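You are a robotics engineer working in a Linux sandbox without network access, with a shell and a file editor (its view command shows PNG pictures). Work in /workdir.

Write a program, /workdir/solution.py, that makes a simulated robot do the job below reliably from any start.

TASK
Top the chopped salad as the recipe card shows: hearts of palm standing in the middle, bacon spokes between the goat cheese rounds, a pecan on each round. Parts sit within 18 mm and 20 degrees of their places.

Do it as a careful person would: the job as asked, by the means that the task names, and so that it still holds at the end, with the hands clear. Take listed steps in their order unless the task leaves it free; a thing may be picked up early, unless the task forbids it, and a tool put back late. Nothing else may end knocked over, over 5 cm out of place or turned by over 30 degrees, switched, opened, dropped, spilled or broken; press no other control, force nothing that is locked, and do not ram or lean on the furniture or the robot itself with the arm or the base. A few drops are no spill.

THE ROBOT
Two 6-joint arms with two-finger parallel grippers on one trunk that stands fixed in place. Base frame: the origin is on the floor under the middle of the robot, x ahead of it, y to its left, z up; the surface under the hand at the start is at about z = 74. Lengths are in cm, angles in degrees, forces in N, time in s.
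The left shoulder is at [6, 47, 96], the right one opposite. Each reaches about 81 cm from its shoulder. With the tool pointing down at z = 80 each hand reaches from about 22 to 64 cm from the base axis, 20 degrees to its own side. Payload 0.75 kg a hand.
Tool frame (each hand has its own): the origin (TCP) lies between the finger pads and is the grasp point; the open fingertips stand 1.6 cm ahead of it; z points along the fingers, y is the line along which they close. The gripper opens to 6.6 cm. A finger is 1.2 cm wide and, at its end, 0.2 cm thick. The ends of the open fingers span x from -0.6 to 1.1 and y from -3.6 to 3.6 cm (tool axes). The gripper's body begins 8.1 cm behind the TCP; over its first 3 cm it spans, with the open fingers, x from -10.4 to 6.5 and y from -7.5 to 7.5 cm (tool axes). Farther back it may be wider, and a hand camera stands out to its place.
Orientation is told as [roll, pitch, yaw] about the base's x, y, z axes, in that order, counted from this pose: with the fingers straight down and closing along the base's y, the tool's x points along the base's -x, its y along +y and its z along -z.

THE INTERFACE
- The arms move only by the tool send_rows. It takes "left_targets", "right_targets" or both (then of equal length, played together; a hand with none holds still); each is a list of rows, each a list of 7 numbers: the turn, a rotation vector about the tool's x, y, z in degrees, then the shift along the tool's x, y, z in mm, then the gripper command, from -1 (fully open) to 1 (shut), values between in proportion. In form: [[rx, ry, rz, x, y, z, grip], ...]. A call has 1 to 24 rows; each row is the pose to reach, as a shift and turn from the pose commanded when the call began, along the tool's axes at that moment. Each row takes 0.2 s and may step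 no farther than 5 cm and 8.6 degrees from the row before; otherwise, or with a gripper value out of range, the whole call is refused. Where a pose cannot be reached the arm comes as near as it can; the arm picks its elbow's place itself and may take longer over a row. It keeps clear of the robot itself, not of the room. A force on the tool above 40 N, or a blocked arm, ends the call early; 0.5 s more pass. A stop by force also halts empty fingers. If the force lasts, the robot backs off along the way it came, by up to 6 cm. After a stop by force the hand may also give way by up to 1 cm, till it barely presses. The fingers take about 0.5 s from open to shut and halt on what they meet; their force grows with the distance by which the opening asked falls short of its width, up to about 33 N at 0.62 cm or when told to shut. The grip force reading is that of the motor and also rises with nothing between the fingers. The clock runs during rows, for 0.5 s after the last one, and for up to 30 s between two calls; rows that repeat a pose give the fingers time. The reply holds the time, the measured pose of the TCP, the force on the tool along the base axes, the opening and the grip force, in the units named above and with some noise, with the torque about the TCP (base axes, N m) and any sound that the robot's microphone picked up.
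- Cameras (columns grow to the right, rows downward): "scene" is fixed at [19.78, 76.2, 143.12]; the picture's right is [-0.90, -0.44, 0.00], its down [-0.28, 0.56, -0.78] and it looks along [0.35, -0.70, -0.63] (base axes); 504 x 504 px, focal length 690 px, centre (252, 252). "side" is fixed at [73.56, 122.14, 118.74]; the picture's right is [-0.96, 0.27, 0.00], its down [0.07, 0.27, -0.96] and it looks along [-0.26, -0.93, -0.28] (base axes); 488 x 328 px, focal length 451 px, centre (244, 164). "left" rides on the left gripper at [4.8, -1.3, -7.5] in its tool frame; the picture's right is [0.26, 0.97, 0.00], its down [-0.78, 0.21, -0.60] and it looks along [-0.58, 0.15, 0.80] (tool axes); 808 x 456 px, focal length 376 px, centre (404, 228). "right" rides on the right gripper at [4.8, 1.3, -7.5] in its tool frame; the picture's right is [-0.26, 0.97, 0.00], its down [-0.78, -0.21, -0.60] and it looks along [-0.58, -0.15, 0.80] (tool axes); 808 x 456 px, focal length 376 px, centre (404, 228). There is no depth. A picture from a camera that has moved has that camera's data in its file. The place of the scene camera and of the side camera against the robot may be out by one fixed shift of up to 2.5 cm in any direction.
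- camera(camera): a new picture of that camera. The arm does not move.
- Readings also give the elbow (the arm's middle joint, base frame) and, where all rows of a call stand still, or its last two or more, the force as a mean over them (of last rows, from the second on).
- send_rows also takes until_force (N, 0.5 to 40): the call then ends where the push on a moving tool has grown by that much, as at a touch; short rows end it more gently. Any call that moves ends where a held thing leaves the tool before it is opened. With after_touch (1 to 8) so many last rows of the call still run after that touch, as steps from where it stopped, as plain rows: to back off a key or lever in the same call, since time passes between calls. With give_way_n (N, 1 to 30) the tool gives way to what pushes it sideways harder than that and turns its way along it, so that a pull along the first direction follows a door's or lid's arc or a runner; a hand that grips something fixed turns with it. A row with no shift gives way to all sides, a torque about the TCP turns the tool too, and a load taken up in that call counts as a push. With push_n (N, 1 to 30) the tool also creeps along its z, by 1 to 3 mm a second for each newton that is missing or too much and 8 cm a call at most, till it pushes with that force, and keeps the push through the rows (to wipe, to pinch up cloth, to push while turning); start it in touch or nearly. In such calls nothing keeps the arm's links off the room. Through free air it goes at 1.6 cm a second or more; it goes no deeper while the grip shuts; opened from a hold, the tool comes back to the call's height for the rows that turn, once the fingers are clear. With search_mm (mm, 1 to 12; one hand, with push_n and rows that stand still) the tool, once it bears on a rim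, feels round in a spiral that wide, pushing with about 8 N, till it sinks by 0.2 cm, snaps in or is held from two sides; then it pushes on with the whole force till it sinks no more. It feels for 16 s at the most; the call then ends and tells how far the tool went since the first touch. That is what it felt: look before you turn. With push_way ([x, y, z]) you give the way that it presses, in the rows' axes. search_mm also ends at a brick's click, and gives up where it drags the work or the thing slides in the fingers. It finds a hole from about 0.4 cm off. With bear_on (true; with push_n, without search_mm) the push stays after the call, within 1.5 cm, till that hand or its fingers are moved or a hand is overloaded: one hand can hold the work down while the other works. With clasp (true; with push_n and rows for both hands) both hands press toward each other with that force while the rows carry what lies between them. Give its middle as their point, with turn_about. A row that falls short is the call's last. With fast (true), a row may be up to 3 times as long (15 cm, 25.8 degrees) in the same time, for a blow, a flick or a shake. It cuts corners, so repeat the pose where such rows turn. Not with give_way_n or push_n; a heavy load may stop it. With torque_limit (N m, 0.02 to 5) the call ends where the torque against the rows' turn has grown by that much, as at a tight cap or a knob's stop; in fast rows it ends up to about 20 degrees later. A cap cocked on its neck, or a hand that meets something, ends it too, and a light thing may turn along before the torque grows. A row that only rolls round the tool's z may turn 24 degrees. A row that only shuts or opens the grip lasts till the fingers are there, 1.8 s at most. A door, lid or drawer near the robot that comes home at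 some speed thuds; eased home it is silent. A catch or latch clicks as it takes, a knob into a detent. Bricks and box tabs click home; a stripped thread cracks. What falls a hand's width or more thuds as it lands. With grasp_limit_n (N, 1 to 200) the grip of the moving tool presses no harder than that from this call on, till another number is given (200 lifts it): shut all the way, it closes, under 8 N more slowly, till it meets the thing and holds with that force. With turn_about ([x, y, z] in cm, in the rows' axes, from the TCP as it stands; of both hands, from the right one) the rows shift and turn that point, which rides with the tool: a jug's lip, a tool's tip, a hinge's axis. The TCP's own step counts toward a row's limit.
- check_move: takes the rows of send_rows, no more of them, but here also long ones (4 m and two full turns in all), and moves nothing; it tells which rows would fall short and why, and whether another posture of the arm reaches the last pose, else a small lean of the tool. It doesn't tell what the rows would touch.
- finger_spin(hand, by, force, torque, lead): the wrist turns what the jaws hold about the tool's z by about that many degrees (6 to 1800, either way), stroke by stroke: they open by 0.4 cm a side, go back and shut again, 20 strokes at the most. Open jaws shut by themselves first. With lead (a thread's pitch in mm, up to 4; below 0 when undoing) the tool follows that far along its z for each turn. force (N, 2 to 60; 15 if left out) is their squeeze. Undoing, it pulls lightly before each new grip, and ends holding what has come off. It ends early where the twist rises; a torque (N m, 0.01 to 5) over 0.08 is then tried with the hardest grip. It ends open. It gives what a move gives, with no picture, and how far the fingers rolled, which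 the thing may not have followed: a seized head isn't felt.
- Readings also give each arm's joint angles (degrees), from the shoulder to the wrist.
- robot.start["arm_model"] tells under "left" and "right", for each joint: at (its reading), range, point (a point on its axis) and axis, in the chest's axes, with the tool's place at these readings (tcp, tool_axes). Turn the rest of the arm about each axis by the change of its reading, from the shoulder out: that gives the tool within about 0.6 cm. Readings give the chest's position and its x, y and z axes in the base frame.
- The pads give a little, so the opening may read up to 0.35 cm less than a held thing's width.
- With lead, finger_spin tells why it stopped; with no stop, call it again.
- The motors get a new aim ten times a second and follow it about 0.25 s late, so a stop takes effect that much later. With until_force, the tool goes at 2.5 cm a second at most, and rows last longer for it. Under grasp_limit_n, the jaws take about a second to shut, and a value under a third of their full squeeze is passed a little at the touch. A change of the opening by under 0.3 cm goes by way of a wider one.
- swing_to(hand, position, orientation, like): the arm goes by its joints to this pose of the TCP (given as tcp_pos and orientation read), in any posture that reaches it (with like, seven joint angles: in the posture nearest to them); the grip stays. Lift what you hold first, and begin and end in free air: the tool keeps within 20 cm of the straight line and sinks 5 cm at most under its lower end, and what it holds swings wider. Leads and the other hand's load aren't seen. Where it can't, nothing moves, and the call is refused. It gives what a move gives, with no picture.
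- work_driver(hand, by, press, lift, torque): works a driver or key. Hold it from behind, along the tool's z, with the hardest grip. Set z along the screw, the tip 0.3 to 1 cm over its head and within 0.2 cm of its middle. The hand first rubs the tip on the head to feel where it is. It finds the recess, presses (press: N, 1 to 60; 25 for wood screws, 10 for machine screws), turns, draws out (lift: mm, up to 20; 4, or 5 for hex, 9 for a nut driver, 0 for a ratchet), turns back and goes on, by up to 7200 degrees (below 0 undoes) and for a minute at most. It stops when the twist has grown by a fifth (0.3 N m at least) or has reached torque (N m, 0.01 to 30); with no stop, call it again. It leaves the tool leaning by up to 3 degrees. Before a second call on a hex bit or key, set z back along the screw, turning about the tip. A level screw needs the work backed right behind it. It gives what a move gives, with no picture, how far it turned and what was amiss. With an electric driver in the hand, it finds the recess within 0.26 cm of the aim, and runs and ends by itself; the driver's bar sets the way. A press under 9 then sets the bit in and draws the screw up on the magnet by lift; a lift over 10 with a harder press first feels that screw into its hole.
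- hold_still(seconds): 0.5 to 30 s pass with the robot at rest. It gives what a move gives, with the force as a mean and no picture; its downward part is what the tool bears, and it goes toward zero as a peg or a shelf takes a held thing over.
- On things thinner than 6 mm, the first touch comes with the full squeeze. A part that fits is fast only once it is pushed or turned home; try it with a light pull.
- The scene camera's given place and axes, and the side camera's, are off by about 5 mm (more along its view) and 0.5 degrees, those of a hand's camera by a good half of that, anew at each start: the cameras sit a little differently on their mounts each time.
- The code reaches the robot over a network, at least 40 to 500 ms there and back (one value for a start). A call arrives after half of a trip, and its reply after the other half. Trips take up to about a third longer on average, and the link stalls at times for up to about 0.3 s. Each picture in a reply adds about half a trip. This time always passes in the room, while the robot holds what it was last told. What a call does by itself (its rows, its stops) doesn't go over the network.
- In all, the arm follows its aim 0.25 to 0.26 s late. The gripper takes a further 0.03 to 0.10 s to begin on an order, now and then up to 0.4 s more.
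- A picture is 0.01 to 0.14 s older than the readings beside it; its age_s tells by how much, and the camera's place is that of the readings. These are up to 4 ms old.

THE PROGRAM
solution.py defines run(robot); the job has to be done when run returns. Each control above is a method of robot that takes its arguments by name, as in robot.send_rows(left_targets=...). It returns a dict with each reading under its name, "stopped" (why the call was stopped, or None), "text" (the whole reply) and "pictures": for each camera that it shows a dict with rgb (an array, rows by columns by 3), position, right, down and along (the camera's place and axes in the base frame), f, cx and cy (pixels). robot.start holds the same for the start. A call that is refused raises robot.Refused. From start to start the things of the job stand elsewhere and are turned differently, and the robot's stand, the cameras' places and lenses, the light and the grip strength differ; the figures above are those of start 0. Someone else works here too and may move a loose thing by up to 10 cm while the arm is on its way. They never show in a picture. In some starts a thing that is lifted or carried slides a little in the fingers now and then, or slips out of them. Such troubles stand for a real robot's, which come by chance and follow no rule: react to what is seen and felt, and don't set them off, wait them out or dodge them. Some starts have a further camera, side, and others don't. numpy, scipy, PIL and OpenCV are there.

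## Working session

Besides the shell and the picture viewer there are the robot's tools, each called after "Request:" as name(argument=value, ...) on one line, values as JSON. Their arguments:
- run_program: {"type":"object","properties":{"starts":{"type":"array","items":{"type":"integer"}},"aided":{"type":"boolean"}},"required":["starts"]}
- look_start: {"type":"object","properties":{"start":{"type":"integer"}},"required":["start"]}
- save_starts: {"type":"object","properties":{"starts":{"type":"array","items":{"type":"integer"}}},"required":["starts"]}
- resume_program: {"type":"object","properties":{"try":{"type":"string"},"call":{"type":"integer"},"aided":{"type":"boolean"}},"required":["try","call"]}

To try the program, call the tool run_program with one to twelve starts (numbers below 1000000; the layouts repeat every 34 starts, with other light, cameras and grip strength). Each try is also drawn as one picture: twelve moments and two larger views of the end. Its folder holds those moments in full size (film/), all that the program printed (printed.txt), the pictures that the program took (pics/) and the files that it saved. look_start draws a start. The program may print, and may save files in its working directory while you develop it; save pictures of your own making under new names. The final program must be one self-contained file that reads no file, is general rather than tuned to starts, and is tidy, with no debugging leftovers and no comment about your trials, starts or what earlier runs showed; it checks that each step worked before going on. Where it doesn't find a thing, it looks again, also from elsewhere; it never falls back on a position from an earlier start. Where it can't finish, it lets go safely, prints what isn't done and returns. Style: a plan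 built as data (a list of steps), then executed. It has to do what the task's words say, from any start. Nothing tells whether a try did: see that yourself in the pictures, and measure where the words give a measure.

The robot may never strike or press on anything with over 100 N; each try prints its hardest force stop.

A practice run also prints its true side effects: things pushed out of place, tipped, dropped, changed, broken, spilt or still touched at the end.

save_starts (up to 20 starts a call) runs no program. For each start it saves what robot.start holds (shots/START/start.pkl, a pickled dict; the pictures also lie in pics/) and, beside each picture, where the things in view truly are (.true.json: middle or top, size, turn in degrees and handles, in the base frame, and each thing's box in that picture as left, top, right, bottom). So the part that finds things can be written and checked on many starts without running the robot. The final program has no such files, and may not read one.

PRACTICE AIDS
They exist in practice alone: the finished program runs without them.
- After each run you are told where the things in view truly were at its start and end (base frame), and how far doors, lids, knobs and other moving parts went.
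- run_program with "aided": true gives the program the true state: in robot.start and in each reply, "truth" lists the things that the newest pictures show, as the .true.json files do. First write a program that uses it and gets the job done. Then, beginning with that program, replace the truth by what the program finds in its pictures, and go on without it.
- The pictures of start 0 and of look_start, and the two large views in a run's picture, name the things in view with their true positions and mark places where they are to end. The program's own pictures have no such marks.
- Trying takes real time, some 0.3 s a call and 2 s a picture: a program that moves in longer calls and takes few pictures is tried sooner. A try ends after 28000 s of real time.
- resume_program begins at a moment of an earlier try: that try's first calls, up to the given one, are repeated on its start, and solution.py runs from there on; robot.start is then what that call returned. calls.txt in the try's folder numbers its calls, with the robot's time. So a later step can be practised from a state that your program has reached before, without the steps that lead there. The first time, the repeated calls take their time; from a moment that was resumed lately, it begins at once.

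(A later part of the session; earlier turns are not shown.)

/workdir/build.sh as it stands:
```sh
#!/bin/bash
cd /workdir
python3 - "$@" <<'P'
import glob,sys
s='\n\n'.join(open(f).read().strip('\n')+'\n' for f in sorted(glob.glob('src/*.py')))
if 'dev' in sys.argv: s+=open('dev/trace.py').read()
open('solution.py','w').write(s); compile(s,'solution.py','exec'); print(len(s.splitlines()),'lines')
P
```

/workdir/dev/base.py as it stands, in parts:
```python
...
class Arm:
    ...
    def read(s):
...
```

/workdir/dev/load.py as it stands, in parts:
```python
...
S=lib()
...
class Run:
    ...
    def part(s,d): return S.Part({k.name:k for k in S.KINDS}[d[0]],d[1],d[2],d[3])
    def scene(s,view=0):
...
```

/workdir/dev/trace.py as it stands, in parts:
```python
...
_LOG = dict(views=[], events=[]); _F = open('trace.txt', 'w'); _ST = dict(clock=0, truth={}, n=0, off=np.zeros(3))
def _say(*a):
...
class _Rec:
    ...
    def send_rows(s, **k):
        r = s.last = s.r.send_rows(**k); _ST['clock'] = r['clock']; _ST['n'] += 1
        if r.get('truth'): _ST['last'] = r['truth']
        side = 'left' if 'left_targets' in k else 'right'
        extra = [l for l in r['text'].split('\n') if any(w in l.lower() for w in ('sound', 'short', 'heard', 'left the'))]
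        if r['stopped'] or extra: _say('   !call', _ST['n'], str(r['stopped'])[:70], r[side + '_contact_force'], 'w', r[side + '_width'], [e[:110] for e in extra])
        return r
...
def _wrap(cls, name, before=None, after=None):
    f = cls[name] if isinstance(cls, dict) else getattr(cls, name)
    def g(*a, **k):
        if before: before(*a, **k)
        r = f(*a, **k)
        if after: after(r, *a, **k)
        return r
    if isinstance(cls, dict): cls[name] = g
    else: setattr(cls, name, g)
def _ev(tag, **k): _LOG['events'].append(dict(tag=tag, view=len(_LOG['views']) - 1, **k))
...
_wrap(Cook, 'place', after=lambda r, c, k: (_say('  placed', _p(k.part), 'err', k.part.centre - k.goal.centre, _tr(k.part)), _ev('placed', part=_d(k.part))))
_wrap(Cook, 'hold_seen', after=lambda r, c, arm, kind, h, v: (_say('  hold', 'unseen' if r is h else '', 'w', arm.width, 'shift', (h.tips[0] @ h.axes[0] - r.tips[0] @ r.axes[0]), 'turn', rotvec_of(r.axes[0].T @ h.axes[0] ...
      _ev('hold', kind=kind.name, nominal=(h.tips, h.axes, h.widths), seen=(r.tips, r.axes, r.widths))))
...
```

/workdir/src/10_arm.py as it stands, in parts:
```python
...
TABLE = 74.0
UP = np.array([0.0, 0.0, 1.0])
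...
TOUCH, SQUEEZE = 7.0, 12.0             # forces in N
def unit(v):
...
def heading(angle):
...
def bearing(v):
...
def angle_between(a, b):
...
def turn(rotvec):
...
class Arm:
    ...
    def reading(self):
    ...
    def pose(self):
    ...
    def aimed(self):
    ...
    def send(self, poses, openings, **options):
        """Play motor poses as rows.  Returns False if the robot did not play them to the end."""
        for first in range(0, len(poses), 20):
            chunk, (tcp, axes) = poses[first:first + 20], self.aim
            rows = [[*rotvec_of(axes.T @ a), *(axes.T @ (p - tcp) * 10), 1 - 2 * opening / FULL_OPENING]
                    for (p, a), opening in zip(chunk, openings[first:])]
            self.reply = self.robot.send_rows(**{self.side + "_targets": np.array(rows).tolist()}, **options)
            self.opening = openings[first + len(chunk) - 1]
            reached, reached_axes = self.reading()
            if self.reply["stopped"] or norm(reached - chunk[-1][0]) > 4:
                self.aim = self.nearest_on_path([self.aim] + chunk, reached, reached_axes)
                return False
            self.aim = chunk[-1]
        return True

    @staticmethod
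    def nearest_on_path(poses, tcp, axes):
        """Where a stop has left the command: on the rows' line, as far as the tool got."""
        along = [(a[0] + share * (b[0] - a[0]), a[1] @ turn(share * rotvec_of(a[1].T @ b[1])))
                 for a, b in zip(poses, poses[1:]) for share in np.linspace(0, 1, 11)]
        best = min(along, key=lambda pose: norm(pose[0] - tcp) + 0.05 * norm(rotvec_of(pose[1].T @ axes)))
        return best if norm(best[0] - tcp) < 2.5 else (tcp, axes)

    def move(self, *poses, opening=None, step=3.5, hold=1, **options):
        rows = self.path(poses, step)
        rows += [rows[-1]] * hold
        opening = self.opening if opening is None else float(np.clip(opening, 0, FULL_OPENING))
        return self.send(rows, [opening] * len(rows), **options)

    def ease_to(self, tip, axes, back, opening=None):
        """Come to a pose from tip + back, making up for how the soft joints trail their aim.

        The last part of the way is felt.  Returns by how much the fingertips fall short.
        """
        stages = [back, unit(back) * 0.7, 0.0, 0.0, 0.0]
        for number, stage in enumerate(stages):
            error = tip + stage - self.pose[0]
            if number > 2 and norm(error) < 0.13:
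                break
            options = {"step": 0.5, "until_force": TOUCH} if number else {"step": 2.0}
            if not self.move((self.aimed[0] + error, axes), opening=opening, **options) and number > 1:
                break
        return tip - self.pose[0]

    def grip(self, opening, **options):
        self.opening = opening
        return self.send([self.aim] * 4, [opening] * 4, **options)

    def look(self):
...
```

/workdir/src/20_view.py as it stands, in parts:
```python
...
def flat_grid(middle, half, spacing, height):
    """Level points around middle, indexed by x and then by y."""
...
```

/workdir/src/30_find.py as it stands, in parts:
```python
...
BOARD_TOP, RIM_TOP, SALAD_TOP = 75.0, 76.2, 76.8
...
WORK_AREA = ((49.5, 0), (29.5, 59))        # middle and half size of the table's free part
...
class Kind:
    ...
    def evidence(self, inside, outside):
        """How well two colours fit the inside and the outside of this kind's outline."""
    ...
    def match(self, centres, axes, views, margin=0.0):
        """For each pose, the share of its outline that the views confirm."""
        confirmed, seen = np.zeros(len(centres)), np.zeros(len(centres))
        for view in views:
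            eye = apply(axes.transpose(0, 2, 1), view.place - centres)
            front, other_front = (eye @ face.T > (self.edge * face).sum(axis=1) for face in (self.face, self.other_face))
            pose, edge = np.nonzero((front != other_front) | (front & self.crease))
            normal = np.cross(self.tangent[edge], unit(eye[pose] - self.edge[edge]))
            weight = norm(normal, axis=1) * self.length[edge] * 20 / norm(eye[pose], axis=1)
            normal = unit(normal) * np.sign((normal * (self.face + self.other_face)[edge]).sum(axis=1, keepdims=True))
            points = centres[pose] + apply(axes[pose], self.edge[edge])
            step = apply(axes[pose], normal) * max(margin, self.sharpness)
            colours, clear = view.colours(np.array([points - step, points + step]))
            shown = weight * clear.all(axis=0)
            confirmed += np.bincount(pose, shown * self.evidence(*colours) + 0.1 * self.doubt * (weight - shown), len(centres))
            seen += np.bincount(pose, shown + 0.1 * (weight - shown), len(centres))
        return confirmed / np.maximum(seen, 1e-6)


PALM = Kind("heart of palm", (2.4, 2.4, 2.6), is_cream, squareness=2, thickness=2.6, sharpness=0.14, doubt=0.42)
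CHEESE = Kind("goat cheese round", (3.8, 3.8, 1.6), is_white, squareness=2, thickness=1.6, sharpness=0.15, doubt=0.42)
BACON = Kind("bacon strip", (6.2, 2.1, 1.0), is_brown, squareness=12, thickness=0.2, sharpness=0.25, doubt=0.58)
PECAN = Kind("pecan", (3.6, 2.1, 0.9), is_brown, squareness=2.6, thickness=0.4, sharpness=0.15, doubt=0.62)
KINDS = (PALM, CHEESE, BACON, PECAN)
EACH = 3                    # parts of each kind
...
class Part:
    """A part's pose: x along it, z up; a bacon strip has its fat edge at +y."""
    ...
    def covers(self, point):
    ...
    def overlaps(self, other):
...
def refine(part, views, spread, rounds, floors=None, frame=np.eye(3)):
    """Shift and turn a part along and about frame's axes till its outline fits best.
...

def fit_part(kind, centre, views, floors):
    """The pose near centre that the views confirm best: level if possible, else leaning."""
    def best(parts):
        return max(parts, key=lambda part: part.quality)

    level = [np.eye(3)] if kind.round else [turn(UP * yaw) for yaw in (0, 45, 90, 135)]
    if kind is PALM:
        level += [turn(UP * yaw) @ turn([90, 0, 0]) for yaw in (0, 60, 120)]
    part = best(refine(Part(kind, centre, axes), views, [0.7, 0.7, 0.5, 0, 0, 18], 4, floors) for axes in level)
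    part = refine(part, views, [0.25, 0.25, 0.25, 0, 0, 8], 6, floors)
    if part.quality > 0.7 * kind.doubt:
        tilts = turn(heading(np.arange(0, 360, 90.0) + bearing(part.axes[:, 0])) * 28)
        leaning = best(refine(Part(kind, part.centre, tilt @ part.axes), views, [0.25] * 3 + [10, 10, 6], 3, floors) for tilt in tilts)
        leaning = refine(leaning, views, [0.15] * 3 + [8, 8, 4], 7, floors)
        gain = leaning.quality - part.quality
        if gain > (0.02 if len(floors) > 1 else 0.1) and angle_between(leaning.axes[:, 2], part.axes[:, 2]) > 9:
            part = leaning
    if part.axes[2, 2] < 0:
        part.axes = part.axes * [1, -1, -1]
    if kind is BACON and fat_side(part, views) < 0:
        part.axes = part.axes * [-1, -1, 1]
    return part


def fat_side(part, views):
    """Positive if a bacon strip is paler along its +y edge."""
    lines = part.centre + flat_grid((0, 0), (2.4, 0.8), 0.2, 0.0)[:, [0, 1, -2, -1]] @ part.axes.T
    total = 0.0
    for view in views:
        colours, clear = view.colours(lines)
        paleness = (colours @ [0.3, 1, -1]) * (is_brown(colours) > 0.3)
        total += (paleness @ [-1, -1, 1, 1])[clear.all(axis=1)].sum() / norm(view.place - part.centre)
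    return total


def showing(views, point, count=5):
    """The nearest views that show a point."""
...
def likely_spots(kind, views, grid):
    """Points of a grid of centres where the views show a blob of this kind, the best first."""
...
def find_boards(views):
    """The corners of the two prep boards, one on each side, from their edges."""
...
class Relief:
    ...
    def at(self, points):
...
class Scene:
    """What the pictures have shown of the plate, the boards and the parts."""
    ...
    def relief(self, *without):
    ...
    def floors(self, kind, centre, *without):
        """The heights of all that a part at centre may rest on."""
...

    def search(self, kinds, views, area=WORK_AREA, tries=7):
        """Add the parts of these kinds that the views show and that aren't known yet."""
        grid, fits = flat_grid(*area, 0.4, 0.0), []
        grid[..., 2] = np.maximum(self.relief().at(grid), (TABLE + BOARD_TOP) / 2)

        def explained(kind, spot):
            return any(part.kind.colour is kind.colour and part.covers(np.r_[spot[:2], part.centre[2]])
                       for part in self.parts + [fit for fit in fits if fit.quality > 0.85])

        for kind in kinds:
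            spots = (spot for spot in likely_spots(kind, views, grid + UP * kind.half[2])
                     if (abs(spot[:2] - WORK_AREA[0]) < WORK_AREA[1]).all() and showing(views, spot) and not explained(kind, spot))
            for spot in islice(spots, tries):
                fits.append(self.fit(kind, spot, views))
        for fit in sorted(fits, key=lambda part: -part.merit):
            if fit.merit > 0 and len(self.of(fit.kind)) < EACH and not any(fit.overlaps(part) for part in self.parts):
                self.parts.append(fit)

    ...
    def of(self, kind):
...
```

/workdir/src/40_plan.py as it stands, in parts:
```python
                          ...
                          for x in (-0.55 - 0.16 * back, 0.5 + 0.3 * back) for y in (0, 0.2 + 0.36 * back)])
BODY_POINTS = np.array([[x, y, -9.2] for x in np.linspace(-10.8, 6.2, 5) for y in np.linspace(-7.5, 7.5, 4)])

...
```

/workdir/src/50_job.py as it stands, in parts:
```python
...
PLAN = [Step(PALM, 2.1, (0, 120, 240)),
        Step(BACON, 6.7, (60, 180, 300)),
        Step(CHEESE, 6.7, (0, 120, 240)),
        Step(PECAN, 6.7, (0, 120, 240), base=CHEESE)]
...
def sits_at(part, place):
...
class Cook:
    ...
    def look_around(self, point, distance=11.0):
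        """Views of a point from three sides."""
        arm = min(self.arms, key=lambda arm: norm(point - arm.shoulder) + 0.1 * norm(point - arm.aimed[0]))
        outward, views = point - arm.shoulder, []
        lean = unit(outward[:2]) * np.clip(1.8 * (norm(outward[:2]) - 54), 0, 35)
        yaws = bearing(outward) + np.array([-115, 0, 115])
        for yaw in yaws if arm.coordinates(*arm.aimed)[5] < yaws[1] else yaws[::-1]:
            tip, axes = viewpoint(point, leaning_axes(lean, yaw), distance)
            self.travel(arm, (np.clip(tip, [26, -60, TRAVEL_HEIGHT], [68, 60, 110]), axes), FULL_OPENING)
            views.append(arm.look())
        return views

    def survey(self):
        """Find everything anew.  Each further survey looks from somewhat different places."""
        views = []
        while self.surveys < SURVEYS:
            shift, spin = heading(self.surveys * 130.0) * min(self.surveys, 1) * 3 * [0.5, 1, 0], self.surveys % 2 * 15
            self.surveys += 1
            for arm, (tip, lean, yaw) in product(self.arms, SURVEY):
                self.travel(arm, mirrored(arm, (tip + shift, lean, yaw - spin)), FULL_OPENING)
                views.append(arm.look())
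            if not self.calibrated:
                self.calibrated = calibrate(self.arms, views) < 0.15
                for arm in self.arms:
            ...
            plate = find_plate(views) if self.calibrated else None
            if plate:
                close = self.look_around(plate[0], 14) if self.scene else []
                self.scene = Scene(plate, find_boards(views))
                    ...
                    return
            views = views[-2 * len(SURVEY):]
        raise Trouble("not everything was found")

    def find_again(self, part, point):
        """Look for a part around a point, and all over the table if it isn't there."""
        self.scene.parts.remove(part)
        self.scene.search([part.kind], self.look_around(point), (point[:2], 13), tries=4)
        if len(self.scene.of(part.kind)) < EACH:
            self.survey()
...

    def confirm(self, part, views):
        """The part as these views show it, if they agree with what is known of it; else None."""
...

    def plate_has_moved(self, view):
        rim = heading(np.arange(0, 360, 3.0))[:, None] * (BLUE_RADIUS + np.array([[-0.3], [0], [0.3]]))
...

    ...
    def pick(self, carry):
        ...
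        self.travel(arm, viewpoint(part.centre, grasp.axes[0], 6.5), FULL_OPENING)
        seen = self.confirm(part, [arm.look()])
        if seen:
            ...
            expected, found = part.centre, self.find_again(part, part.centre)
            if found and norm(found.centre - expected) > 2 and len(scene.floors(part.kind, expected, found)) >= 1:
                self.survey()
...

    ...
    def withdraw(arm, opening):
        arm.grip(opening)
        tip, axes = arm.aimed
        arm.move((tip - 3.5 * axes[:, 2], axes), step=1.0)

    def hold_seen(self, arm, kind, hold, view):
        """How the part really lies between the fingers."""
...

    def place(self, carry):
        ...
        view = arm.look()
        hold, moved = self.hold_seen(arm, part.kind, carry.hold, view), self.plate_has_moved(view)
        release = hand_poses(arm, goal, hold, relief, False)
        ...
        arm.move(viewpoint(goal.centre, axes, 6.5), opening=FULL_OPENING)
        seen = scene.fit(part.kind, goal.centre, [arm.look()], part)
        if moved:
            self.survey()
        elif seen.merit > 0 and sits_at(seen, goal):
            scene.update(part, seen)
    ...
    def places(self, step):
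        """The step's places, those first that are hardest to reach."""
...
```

View /workdir/dev/m1.png

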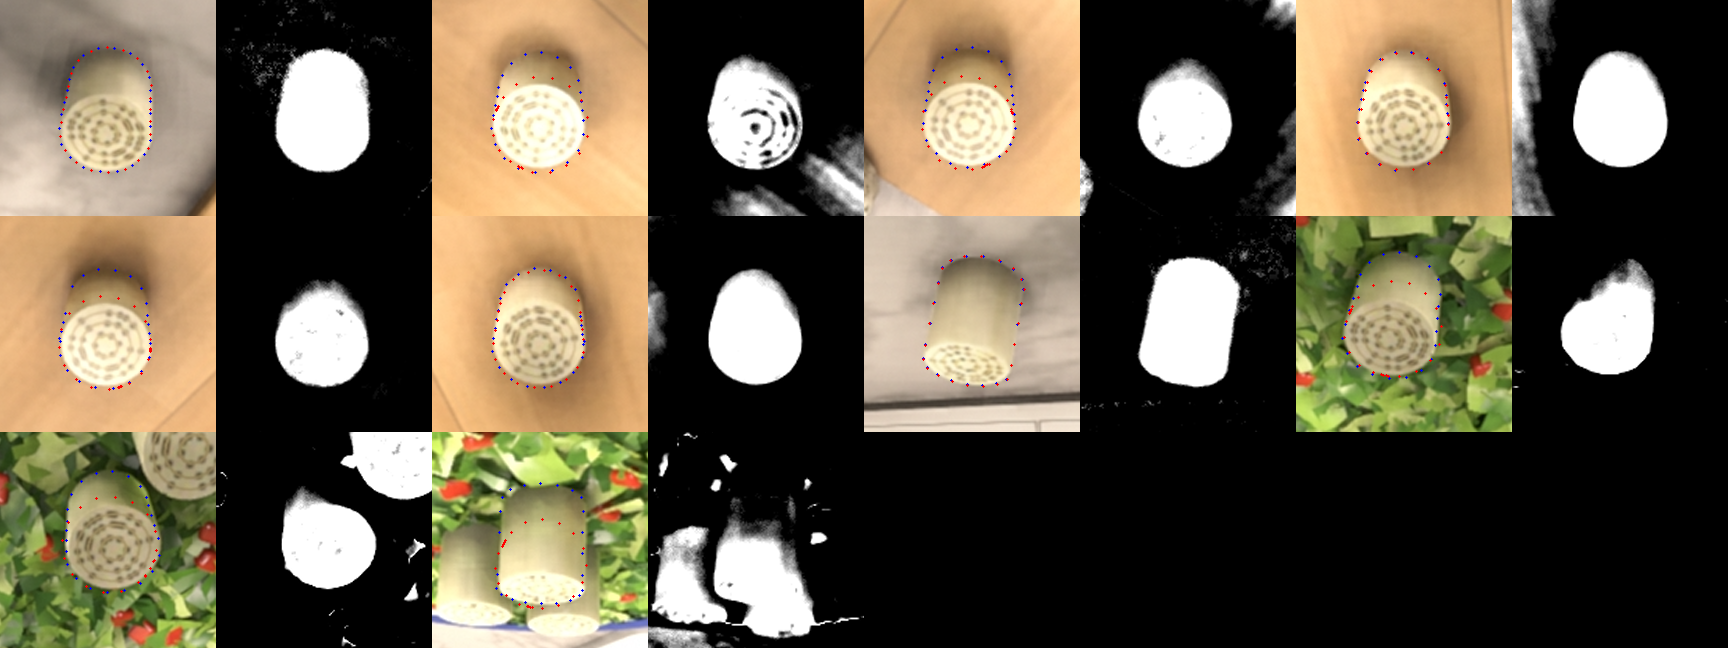

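```bash
cd /workdir && grep -rh -i "short" runs/00*/printed.txt | cut -c1-260 | sort | uniq -c | sort -rn | head -5; cd dev && cat > a3.py <<'E'
from load import *
# quality of fits at empty spots of the salad and at real parts, in review views
for name in ('010_start0','010_start19'):
    r=Run(name); sc=r.scene()
    e=[e for e in r.events if e['tag']=='review'][0]
    vs=[r[e['view']-k] for k in range(3)]
    sc.parts=[r.part(p) for p in e['parts']]
    for kind in S.KINDS:
        t=time.time()
        print(name,kind.name,[round(sc.fit(kind,sc.middle+S.heading(a)*7+S.UP*kind.half[2],vs).quality,2) for a in range(0,360,45)],
          [round(sc.fit(kind,sc.middle+S.heading(a)*7+S.UP*kind.half[2],vs[1:2]).quality,2) for a in range(0,360,45)],round(time.time()-t,1))
E
OMP_NUM_THREADS=1 python3 a3.py 2>&1 | sed 's/np.float64//g'
```

```text
      1 {'stopped': None, 'text': 'left hand would fall short: row 1 (row 1: the arm is stretched; short by 25.8 cm and 0.0 degrees; no clear posture reaches the last pose from here)', 'left hand would fall short': 'row 1 (row 1: the arm is stretched; short by 25.8 cm
010_start0 heart of palm [(0.24), (0.16), (0.2), (0.55), (0.25), (0.12), (0.14), (0.17)] [(0.24), (0.0), (0.16), (0.42), (0.42), (0.0), (0.14), (0.13)] 2.3
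010_start0 goat cheese round [(0.22), (0.16), (0.16), (0.24), (0.18), (0.14), (0.18), (0.14)] [(0.22), (0.18), (0.03), (0.42), (0.42), (0.0), (0.2), (0.2)] 1.4
010_start0 bacon strip [(0.16), (0.14), (0.09), (0.39), (0.28), (0.12), (0.18), (0.22)] [(0.16), (0.58), (0.24), (0.58), (0.78), (0.0), (0.58), (0.17)] 2.5
010_start0 pecan [(0.25), (0.1), (0.15), (0.28), (0.16), (0.22), (0.12), (0.17)] [(0.25), (0.62), (0.12), (0.62), (0.62), (0.0), (0.73), (0.14)] 2.0
010_start19 heart of palm [(0.17), (0.17), (0.16), (0.42), (0.2), (0.23), (0.23), (0.14)] [(0.17), (0.42), (0.2), (0.42), (0.42), (0.0), (0.13), (0.22)] 1.8
010_start19 goat cheese round [(0.21), (0.14), (0.15), (0.52), (0.19), (0.18), (0.17), (0.13)] [(0.21), (0.22), (0.16), (0.42), (0.42), (0.0), (0.21), (0.22)] 1.6
010_start19 bacon strip [(0.15), (0.2), (0.17), (0.58), (0.11), (0.31), (0.34), (0.07)] [(0.15), (0.19), (0.19), (0.58), (0.58), (0.0), (0.35), (0.05)] 1.9
010_start19 pecan [(0.14), (0.11), (0.12), (0.62), (0.12), (0.21), (0.14), (0.13)] [(0.14), (0.8), (0.08), (0.62), (0.62), (0.0), (0.8), (0.13)] 1.3
```

```bash
cd /workdir && python3 - <<'E'
import re
def sub(f,a,b):
    s=open(f).read(); assert s.count(a)==1,(f,a,s.count(a)); open(f,'w').write(s.replace(a,b))
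f='src/10_arm.py'
s=open(f).read()
i=s.index("            reached, reached_axes = self.reading()"); j=s.index("    def move(self")
s=s[:i]+'''            if self.reply["stopped"] or norm(self.reading()[0] - chunk[-1][0]) > 3:
                self.aim = self.reading()
                return False
            self.aim = chunk[-1]
        return True

'''+s[j:]
i=s.index("        stages = [back"); j=s.index("    def grip(self")
s=s[:i]+'''        self.move((self.aimed[0] + tip + back - self.pose[0], axes), opening=opening, step=2.0)
        stops = 0
        for stage in [unit(back) * 0.7] + [0.0] * 5:
            error = tip + stage - self.pose[0]
            if norm(tip - self.pose[0]) < 0.15 or stops > 1:
                break
            stops = 0 if self.move((self.aimed[0] + error, axes), step=0.5, until_force=TOUCH) else stops + 1
        return tip - self.pose[0]

    def rise(self, height):
        """Go straight up.  On any other line the soft joints would first slide the hand sideways."""
        tip, axes = self.aimed
        self.move((tip + height * UP, axes), step=1.2, hold=0)

'''+s[j:]
open(f,'w').write(s)

f='src/30_find.py'
sub(f,'''        confirmed, seen = np.zeros(len(centres)), np.zeros(len(centres))
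''','''        confirmed, seen, whole = np.zeros((3, len(centres)))
''')
sub(f,'''            confirmed += np.bincount(pose, shown * self.evidence(*colours) + 0.1 * self.doubt * (weight - shown), len(centres))
            seen += np.bincount(pose, shown + 0.1 * (weight - shown), len(centres))
        return confirmed / np.maximum(seen, 1e-6)
''','''            confirmed += np.bincount(pose, shown * self.evidence(*colours), len(centres))
            seen += np.bincount(pose, shown, len(centres))
            whole += np.bincount(pose, weight, len(centres))
        hidden = 0.1 * (whole - seen)
        return (confirmed + self.doubt * hidden) / (np.maximum(seen, 0.45 * whole / max(len(views), 1)) + hidden + 1e-6)
''')
s=open(f).read()
i=s.index("def fit_part("); j=s.index("def fat_side")
s=s[:i]+'''def fit_part(kind, centre, views, floors):
    """The pose near centre that the views confirm best: level if possible, else leaning or on its side."""
    def best(parts):
        return max(parts, key=lambda part: part.quality)

    def settled(stances):
        coarse = best(refine(Part(kind, centre, axes), views, [0.7, 0.7, 0.5, 0, 0, 18], 4, floors) for axes in stances)
        return refine(coarse, views, [0.25, 0.25, 0.25, 0, 0, 8], 6, floors)

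    spins = turn(UP * np.array([[0], [45], [90], [135]]))
    part = settled(spins[:1] if kind.round else spins)
    if kind is PALM or part.quality < kind.doubt + 0.15:
        toppled = settled(spins @ turn([90, 0, 0]))
        if toppled.quality > part.quality + (0 if kind is PALM else 0.1):
            part = toppled
    if len(views) > 1 and part.quality > 0.7 * kind.doubt:
        tilts = turn(heading(np.arange(0, 360, 90.0) + bearing(part.axes[:, 0])) * 28)
        leaning = best(refine(Part(kind, part.centre, tilt @ part.axes), views, [0.25] * 3 + [10, 10, 6], 3, floors) for tilt in tilts)
        leaning = refine(leaning, views, [0.15] * 3 + [8, 8, 4], 7, floors)
        needed = 0.02 if len(floors) > 1 and kind is not PALM else 0.1
        if leaning.quality > part.quality + needed and angle_between(leaning.axes[:, 2], part.axes[:, 2]) > 9:
            part = leaning
    if part.axes[2, 2] < 0:
        part.axes = part.axes * [1, -1, -1]
    if kind is BACON and fat_side(part, views) < 0:
        part.axes = part.axes * [-1, -1, 1]
    return part


'''+s[j:]
i=s.index("    def search(self"); j=s.index("    @staticmethod\n    def update")
s=s[:i]+'''    def search(self, kinds, views, area=WORK_AREA, hints=(), tries=7):
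        """Add the parts of these kinds that the views show and that aren't known yet.

        Returns the candidates that were too unclear, the most promising first.
        """
        grid = flat_grid(*area, 0.4, 0.0)
        grid[..., 2] = np.maximum(self.relief().at(grid), (TABLE + BOARD_TOP) / 2)
        fits = [self.fit(hint.kind, hint.centre, views) for hint in hints if hint.kind in kinds]

        def explained(kind, spot):
            return any(part.kind.colour is kind.colour and part.covers(np.r_[spot[:2], part.centre[2]])
                       for part in self.parts + [fit for fit in fits if fit.quality > 0.85])

        for kind in kinds:
            spots = (spot for spot in likely_spots(kind, views, grid + UP * kind.half[2])
                     if (abs(spot[:2] - WORK_AREA[0]) < WORK_AREA[1]).all() and showing(views, spot) and not explained(kind, spot))
            for spot in islice(spots, tries):
                fits.append(self.fit(kind, spot, views))
        unclear = []
        for fit in sorted(fits, key=lambda part: -part.merit):
            if len(self.of(fit.kind)) < EACH and not any(fit.overlaps(part) for part in self.parts + unclear):
                (self.parts if fit.merit > 0 else unclear).append(fit)
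        return unclear

'''+s[j:]
open(f,'w').write(s)

f='src/40_plan.py'
sub(f,'''BODY_POINTS = np.array([[x, y, -9.2] for x in np.linspace(-10.8, 6.2, 5) for y in np.linspace(-7.5, 7.5, 4)])''',
'''BODY_POINTS = np.array([[-2.3 + 8.5 * x, 7.5 * y, -9.2] for x, y in product(np.linspace(-1, 1, 8), repeat=2) if 1 in (abs(x), abs(y))])''')

f='src/50_job.py'
sub(f,"np.clip(1.8 * (norm(outward[:2]) - 54), 0, 35)","np.clip(1.6 * (norm(outward[:2]) - 56), 0, 32)")
s=open(f).read()
i=s.index("            if plate:\n"); j=s.index("            views = views[-2")
s=s[:i]+'''            if plate and self.find_parts(Scene(plate, find_boards(views)), views):
                return
'''+s[j:]
s=s.replace('''    def find_again(self''','''    def find_parts(self, scene, views):
        """Fill a new scene with parts, looking closely at unclear ones.  Returns whether all were found."""
        begun, self.scene, unclear = self.scene is not None, scene, []
        if begun:
            views = views + self.look_around(scene.middle, 14)
        for kinds in ((PALM, CHEESE), (BACON, PECAN)):
            unclear += scene.search(kinds, views, hints=[place for step in PLAN for place in self.places(step) if begun])[:3]
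        for part in unclear:
            if len(scene.of(part.kind)) < EACH:
                scene.search([part.kind], self.look_around(part.centre), (part.centre[:2], 13), [part], tries=3)
        return len(scene.parts) == EACH * len(KINDS)

    def find_again(self''')
s=s.replace("self.scene.search([part.kind], self.look_around(point), (point[:2], 13), tries=4)","self.scene.search([part.kind], self.look_around(point), (point[:2], 13), [part], tries=4)")
i=s.index("    def confirm(self"); j=s.index("    def plate_has_moved")
s=s[:i]+'''    def confirm(self, part, view):
        """The part as this view shows it, if that agrees with what is known of it; else None."""
        seen = refine(part, [view], [0.4, 0.4, 0.1, 0, 0, 5], 8)
        if seen.merit < 0:
            return None
        unmoved = norm(seen.centre - part.centre) < 0.5 and seen.quality > part.kind.doubt + 0.15
        return seen if unmoved or seen.quality > self.scene.fit(part.kind, part.centre, [view], part).quality - 0.08 else None

'''+s[j:]
s=s.replace("self.confirm(part, [arm.look()])","self.confirm(part, arm.look())")
s=s.replace(" and len(scene.floors(part.kind, expected, found)) >= 1:",":")
s=s.replace('''        tip, axes = arm.aimed
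        arm.move((tip - 3.5 * axes[:, 2], axes), step=1.0)
''','''        arm.rise(6)
''')
s=s.replace('''        tip, axes = arm.aimed
        arm.move((tip + 2 * UP, axes), step=1.0, hold=0)
''','''        arm.rise(4.5)
''')
s=s.replace('''        seen = scene.fit(part.kind, goal.centre, [arm.look()], part)
''','''        seen = self.confirm(part, arm.look())
''').replace("elif seen.merit > 0 and sits_at(seen, goal):","elif seen and sits_at(seen, goal):")
s=s.replace("    def hold_seen(self, arm, kind, hold, view):","    @staticmethod\n    def hold_seen(kind, hold, view):").replace("self.hold_seen(arm, part.kind","self.hold_seen(part.kind")
open(f,'w').write(s)

f='dev/trace.py'
s=open(f).read()
s=s.replace("    if isinstance(cls, dict): cls[name] = g\n    else: setattr(cls, name, g)","    if isinstance(cls, dict): cls[name] = g\n    else: setattr(cls, name, staticmethod(g) if isinstance(cls.__dict__[name], staticmethod) else g)")
s=s.replace("after=lambda r, c, arm, kind, h, v: (_say('  hold', 'unseen' if r is h else '', 'w', arm.width,","after=lambda r, kind, h, v: (_say('  hold', 'unseen' if r is h else '', 'w', v.width,")
s=s.replace("        side = 'left' if","        _LOG.setdefault('calls', []).append((_ST['n'], {n: v for n, v in r.items() if n not in ('truth', 'text', 'pictures')}))\n        side = 'left' if")
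s=s.replace("str(r['stopped'])[:70]","str(r['stopped']).replace('the force on the tool changed by as much as was asked; the commanded pose now lies on the row', '')[:110]")
open(f,'w').write(s)
E
./build.sh dev; sed -n '/def ease_to/,/def grip/p' src/10_arm.py
```

```text
1332 lines
    def ease_to(self, tip, axes, back, opening=None):
        """Come to a pose from tip + back, making up for how the soft joints trail their aim.

        The last part of the way is felt.  Returns by how much the fingertips fall short.
        """
        self.move((self.aimed[0] + tip + back - self.pose[0], axes), opening=opening, step=2.0)
        stops = 0
        for stage in [unit(back) * 0.7] + [0.0] * 5:
            error = tip + stage - self.pose[0]
            if norm(tip - self.pose[0]) < 0.15 or stops > 1:
                break
            stops = 0 if self.move((self.aimed[0] + error, axes), step=0.5, until_force=TOUCH) else stops + 1
        return tip - self.pose[0]

    def rise(self, height):
        """Go straight up.  On any other line the soft joints would first slide the hand sideways."""
        tip, axes = self.aimed
        self.move((tip + height * UP, axes), step=1.2, hold=0)

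    def grip(self, opening, **options):
```

Request:
run_program(starts=[0,3,8,12,5,7], aided=true)

```text
start 0: the program ran to its end; ended at 984 s after 475 calls; force stops 0; side effects: none; picture: runs/013_start0/film.png
truly, at the start (base frame, cm): salad plate middle [54.5, 5.0, 75.4], turned -90.0 degrees; heart of palm piece middle [26.7, 13.6, 75.3], turned -11.0 degrees; heart of palm piece middle [53.0, 26.6, 76.3], turned 159.0 degrees; heart of palm piece middle [35.4, 15.3, 75.3], turned -135.0 degrees; bacon strip middle [57.5, -40.4, 74.5], turned 45.0 degrees; bacon strip middle [50.2, -13.0, 75.5], turned 84.0 degrees; bacon strip middle [51.8, -29.4, 75.5], turned 80.0 degrees; goat cheese round middle [63.0, 42.7, 75.8], turned -9.0 degrees; goat cheese round middle [61.0, 35.8, 75.8], turned -21.0 degrees; goat cheese round middle [59.0, 28.9, 75.8], turned -13.0 degrees; candied pecan middle [45.1, -15.5, 75.5], turned 27.0 degrees; candied pecan middle [46.3, -23.5, 75.5], turned -5.0 degrees; candied pecan middle [46.0, -31.9, 75.5], turned 178.0 degrees; white prep board middle [51.0, -23.5, 74.5], turned -90.0 degrees; maple prep board middle [57.2, 36.9, 74.5], turned -106.0 degrees
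truly, at the end (base frame, cm): salad plate middle [54.5, 5.0, 75.4], turned -90.0 degrees; heart of palm piece middle [53.8, 6.6, 78.1], turned 139.0 degrees; heart of palm piece middle [56.4, 5.5, 78.1], turned 62.0 degrees; heart of palm piece middle [53.2, 3.4, 78.1], turned -57.0 degrees; bacon strip middle [57.6, 10.7, 77.3], turned 61.0 degrees; bacon strip middle [47.9, 5.0, 77.3], turned 180.0 degrees; bacon strip middle [57.9, -0.8, 77.3], turned -59.0 degrees; goat cheese round middle [51.3, -0.8, 77.6], turned -174.0 degrees; goat cheese round middle [51.1, 10.5, 77.6], turned -14.0 degrees; goat cheese round middle [61.1, 5.1, 77.6], turned 65.0 degrees; candied pecan middle [61.3, 5.3, 78.9], turned -3.0 degrees; candied pecan middle [51.1, -1.3, 78.9], turned 60.0 degrees; candied pecan middle [51.2, 10.5, 78.9], turned 126.0 degrees; maple prep board middle [57.3, 36.9, 74.5], turned -106.0 degrees; white prep board middle [51.4, -23.1, 74.5], turned -89.0 degrees
The salad is topped.

start 3: the program ran to its end; ended at 1032 s after 506 calls; force stops 0; side effects: none; picture: runs/013_start3/film.png
truly, at the start (base frame, cm): salad plate middle [58.5, 5.3, 75.4], turned -90.0 degrees; heart of palm piece middle [41.9, 34.4, 76.3], turned 92.0 degrees; heart of palm piece middle [59.6, 31.8, 75.3], turned 29.0 degrees; heart of palm piece middle [33.0, 44.3, 75.2], turned 68.0 degrees; bacon strip middle [58.7, -14.9, 75.5], turned 127.0 degrees; bacon strip middle [68.3, -13.2, 74.5], turned -93.0 degrees; bacon strip middle [55.9, -42.6, 74.5], turned 102.0 degrees; goat cheese round middle [49.6, 45.4, 75.4], turned 9.0 degrees; goat cheese round middle [48.6, 36.6, 75.8], turned 45.0 degrees; goat cheese round middle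 [44.4, 26.1, 75.8], turned 120.0 degrees; candied pecan middle [46.3, -16.3, 75.5], turned 7.0 degrees; candied pecan middle [46.3, -23.5, 75.5], turned -5.0 degrees; candied pecan middle [47.9, -31.0, 75.5], turned 30.0 degrees; white prep board middle [51.0, -23.5, 74.5], turned -90.0 degrees; maple prep board middle [41.8, 34.5, 74.5], turned -107.0 degrees
truly, at the end (base frame, cm): salad plate middle [58.5, 5.3, 75.4], turned -90.0 degrees; heart of palm piece middle [57.4, 3.8, 78.1], turned -38.0 degrees; heart of palm piece middle [60.4, 5.4, 78.1], turned -12.0 degrees; heart of palm piece middle [57.6, 7.9, 78.1], turned -30.0 degrees; bacon strip middle [62.0, 11.1, 77.3], turned 60.0 degrees; bacon strip middle [52.4, 5.4, 77.3], turned -179.0 degrees; bacon strip middle [61.5, -0.3, 77.3], turned -60.0 degrees; goat cheese round middle [65.0, 5.3, 77.6], turned -117.0 degrees; goat cheese round middle [55.0, 11.5, 77.6], turned -12.0 degrees; goat cheese round middle [55.2, -0.2, 77.6], turned -113.0 degrees; candied pecan middle [55.1, -0.5, 78.9], turned 63.0 degrees; candied pecan middle [64.9, 5.4, 78.9], turned 177.0 degrees; candied pecan middle [54.8, 11.5, 78.9], turned -51.0 degrees; maple prep board middle [41.8, 34.6, 74.5], turned -107.0 degrees; white prep board middle [50.8, -23.6, 74.5], turned -89.0 degrees
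The salad is topped.

start 8: the program ran to its end; ended at 1437 s after 609 calls; force stops 0; side effects: none; picture: runs/013_start8/film.png
truly, at the start (base frame, cm): salad plate middle [54.1, 1.0, 75.4], turned -2.0 degrees; heart of palm piece middle [70.8, 21.8, 75.3], turned 49.0 degrees; heart of palm piece middle [75.3, 25.5, 75.3], turned 86.0 degrees; heart of palm piece middle [62.1, 28.2, 75.2], turned -72.0 degrees; bacon strip middle [28.1, -17.9, 74.5], turned -158.0 degrees; bacon strip middle [40.2, -48.7, 74.5], turned -124.0 degrees; bacon strip middle [67.7, -18.6, 74.5], turned -57.0 degrees; goat cheese round middle [49.3, 41.2, 75.8], turned -166.0 degrees; goat cheese round middle [52.2, 32.5, 75.8], turned 15.0 degrees; goat cheese round middle [54.6, 25.7, 75.8], turned 23.0 degrees; candied pecan middle [46.7, -16.6, 75.3], turned -113.0 degrees; candied pecan middle [46.5, -26.2, 75.5], turned -108.0 degrees; candied pecan middle [46.3, -35.7, 75.5], turned 3.0 degrees; white prep board middle [51.0, -28.5, 74.5], turned -90.0 degrees; maple prep board middle [48.4, 31.1, 74.5], turned -70.0 degrees
truly, at the end (base frame, cm): salad plate middle [54.1, 1.0, 75.4], turned -2.0 degrees; heart of palm piece middle [55.7, -0.2, 78.1], turned 38.0 degrees; heart of palm piece middle [53.9, 2.7, 78.1], turned 10.0 degrees; heart of palm piece middle [52.1, 0.1, 78.1], turned 157.0 degrees; bacon strip middle [54.2, -5.3, 77.3], turned -93.0 degrees; bacon strip middle [60.0, 4.1, 77.3], turned 29.0 degrees; bacon strip middle [48.3, 4.7, 77.3], turned 150.0 degrees; goat cheese round middle [47.8, -2.2, 77.6], turned 119.0 degrees; goat cheese round middle [54.2, 7.9, 77.6], turned -13.0 degrees; goat cheese round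 middle [59.3, -2.6, 77.6], turned -10.0 degrees; candied pecan middle [54.3, 7.9, 78.9], turned -92.0 degrees; candied pecan middle [47.9, -2.3, 78.9], turned -154.0 degrees; candied pecan middle [59.9, -3.0, 78.9], turned 147.0 degrees; maple prep board middle [48.4, 31.1, 74.5], turned -70.0 degrees; white prep board middle [50.9, -28.5, 74.5], turned -90.0 degrees
The salad is topped.

start 12: the program ran to its end; ended at 2098 s after 951 calls; force stops 0; side effects: none; picture: runs/013_start12/film.png
truly, at the start (base frame, cm): salad plate middle [56.4, 4.8, 75.4], turned -91.0 degrees; heart of palm piece middle [66.8, 38.6, 75.3], turned -157.0 degrees; heart of palm piece middle [36.5, 40.3, 75.3], turned 71.0 degrees; heart of palm piece middle [38.9, 38.1, 75.2], turned -90.0 degrees; bacon strip middle [37.9, -23.3, 74.5], turned -93.0 degrees; bacon strip middle [72.8, -27.0, 74.5], turned 148.0 degrees; goat cheese round middle [56.1, 42.9, 75.8], turned -86.0 degrees; goat cheese round middle [54.8, 32.1, 75.8], turned -3.0 degrees; goat cheese round middle [56.9, 23.5, 75.8], turned -108.0 degrees; candied pecan middle [45.9, -15.2, 75.5], turned 8.0 degrees; candied pecan middle [46.0, -22.4, 75.5], turned -4.0 degrees; candied pecan middle [46.1, -29.6, 75.5], turned 4.0 degrees; white prep board middle [50.7, -22.3, 74.5], turned -89.0 degrees; maple prep board middle [50.8, 32.0, 74.5], turned -88.0 degrees
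truly, at the end (base frame, cm): salad plate middle [56.4, 4.8, 75.4], turned -91.0 degrees; heart of palm piece middle [58.4, 4.6, 78.1], turned 169.0 degrees; heart of palm piece middle [54.6, 3.1, 78.1], turned -60.0 degrees; heart of palm piece middle [54.9, 6.8, 78.1], turned -132.0 degrees; bacon strip middle [60.1, 10.8, 77.3], turned 60.0 degrees; bacon strip middle [49.5, 4.8, 77.3], turned -179.0 degrees; bacon strip middle [60.3, -1.1, 77.3], turned -68.0 degrees; goat cheese round middle [53.3, 10.3, 77.6], turned 151.0 degrees; goat cheese round middle [52.6, -0.7, 77.6], turned -77.0 degrees; goat cheese round middle [63.0, 4.9, 77.6], turned -116.0 degrees; candied pecan middle [52.0, -0.7, 78.9], turned 63.0 degrees; candied pecan middle [63.4, 4.1, 78.9], turned 9.0 degrees; candied pecan middle [56.1, -5.8, 76.2], turned 168.0 degrees; maple prep board middle [50.8, 31.9, 74.5], turned -88.0 degrees; white prep board middle [50.8, -22.4, 74.5], turned -90.0 degrees
Not finished: not everything was found. Not in place: 1 x pecan

start 5: the program ran to its end; ended at 1515 s after 697 calls; force stops 0; side effects: none; picture: runs/013_start5/film.png
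truly, at the start (base frame, cm): salad plate middle [58.3, -4.3, 75.4], turned -92.0 degrees; heart of palm piece middle [57.6, 36.6, 75.3], turned -80.0 degrees; heart of palm piece middle [34.9, 21.9, 76.3], turned -144.0 degrees; heart of palm piece middle [63.9, 32.7, 75.3], turned -59.0 degrees; bacon strip middle [36.9, 1.2, 74.5], turned -13.0 degrees; bacon strip middle [55.3, -52.3, 74.5], turned 32.0 degrees; bacon strip middle [63.9, -23.3, 74.5], turned 67.0 degrees; goat cheese round middle [49.0, 32.0, 75.8], turned -2.0 degrees; goat cheese round middle [47.8, 24.8, 75.8], turned -14.0 degrees; goat cheese round middle [46.7, 17.7, 75.8], turned -6.0 degrees; candied pecan middle [42.1, -22.8, 75.4], turned 96.0 degrees; candied pecan middle [43.7, -32.6, 75.5], turned 103.0 degrees; candied pecan middle [41.9, -41.8, 75.5], turned 1.0 degrees; white prep board middle [46.8, -34.8, 74.5], turned -92.0 degrees; maple prep board middle [43.9, 25.5, 74.5], turned -99.0 degrees
truly, at the end (base frame, cm): salad plate middle [58.3, -4.3, 75.4], turned -92.0 degrees; heart of palm piece middle [57.3, -6.0, 78.1], turned -87.0 degrees; heart of palm piece middle [60.6, -4.1, 78.1], turned -149.0 degrees; heart of palm piece middle [57.4, -2.8, 78.1], turned -95.0 degrees; bacon strip middle [61.6, -10.4, 77.3], turned -59.0 degrees; bacon strip middle [51.7, -4.2, 77.3], turned 178.0 degrees; bacon strip middle [61.8, 1.3, 77.3], turned 58.0 degrees; goat cheese round middle [49.0, 31.9, 75.8], turned -2.0 degrees; goat cheese round middle [32.6, 9.5, 74.8], turned -10.0 degrees; goat cheese round middle [46.7, 17.7, 75.8], turned -6.0 degrees; candied pecan middle [42.1, -22.8, 75.4], turned 96.0 degrees; candied pecan middle [43.7, -32.6, 75.5], turned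 103.0 degrees; candied pecan middle [41.9, -41.8, 75.5], turned 1.0 degrees; white prep board middle [46.8, -34.8, 74.5], turned -92.0 degrees; maple prep board middle [43.9, 25.4, 74.5], turned -99.0 degrees
Not finished: the parts would not stay in their places. Not in place: 3 x goat cheese round, 3 x pecan

start 7: the program ran to its end; ended at 949 s after 422 calls; force stops 0; side effects: none; picture: runs/013_start7/film.png
truly, at the start (base frame, cm): salad plate middle [50.3, 0.8, 75.4], turned -92.0 degrees; heart of palm piece middle [38.0, 41.3, 76.3], turned -21.0 degrees; heart of palm piece middle [68.7, 18.1, 75.3], turned 15.0 degrees; heart of palm piece middle [46.3, 27.2, 76.3], turned 74.0 degrees; bacon strip middle [58.7, -24.6, 75.5], turned -135.0 degrees; bacon strip middle [31.1, -8.3, 74.5], turned 69.0 degrees; bacon strip middle [58.7, -44.4, 75.5], turned 171.0 degrees; goat cheese round middle [46.6, 41.3, 75.8], turned 48.0 degrees; goat cheese round middle [50.8, 34.0, 75.8], turned 13.0 degrees; goat cheese round middle [53.1, 27.1, 75.8], turned 21.0 degrees; candied pecan middle [50.1, -20.5, 75.0], turned 178.0 degrees; candied pecan middle [48.6, -32.5, 75.5], turned -15.0 degrees; candied pecan middle [49.0, -39.0, 75.5], turned 88.0 degrees; white prep board middle [53.2, -33.3, 74.5], turned -100.0 degrees; maple prep board middle [47.0, 32.7, 74.5], turned -72.0 degrees
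truly, at the end (base frame, cm): salad plate middle [50.3, 0.8, 75.4], turned -92.0 degrees; heart of palm piece middle [49.1, -1.3, 78.1], turned 51.0 degrees; heart of palm piece middle [49.4, 3.1, 78.1], turned -13.0 degrees; heart of palm piece middle [52.7, 0.6, 78.1], turned -132.0 degrees; bacon strip middle [53.5, -4.8, 77.3], turned -57.0 degrees; bacon strip middle [53.9, 6.3, 77.3], turned 55.0 degrees; bacon strip middle [43.6, 1.1, 77.3], turned -179.0 degrees; goat cheese round middle [47.4, 6.4, 77.6], turned 58.0 degrees; goat cheese round middle [47.1, -5.2, 77.6], turned -42.0 degrees; goat cheese round middle [57.3, 0.2, 77.6], turned 127.0 degrees; candied pecan middle [47.1, 6.8, 78.9], turned 119.0 degrees; candied pecan middle [47.0, -4.7, 78.9], turned -115.0 degrees; candied pecan middle [56.9, 0.8, 78.9], turned 178.0 degrees; maple prep board middle [47.0, 32.7, 74.5], turned -72.0 degrees; white prep board middle [53.4, -33.3, 74.5], turned -99.0 degrees
The salad is topped.
```

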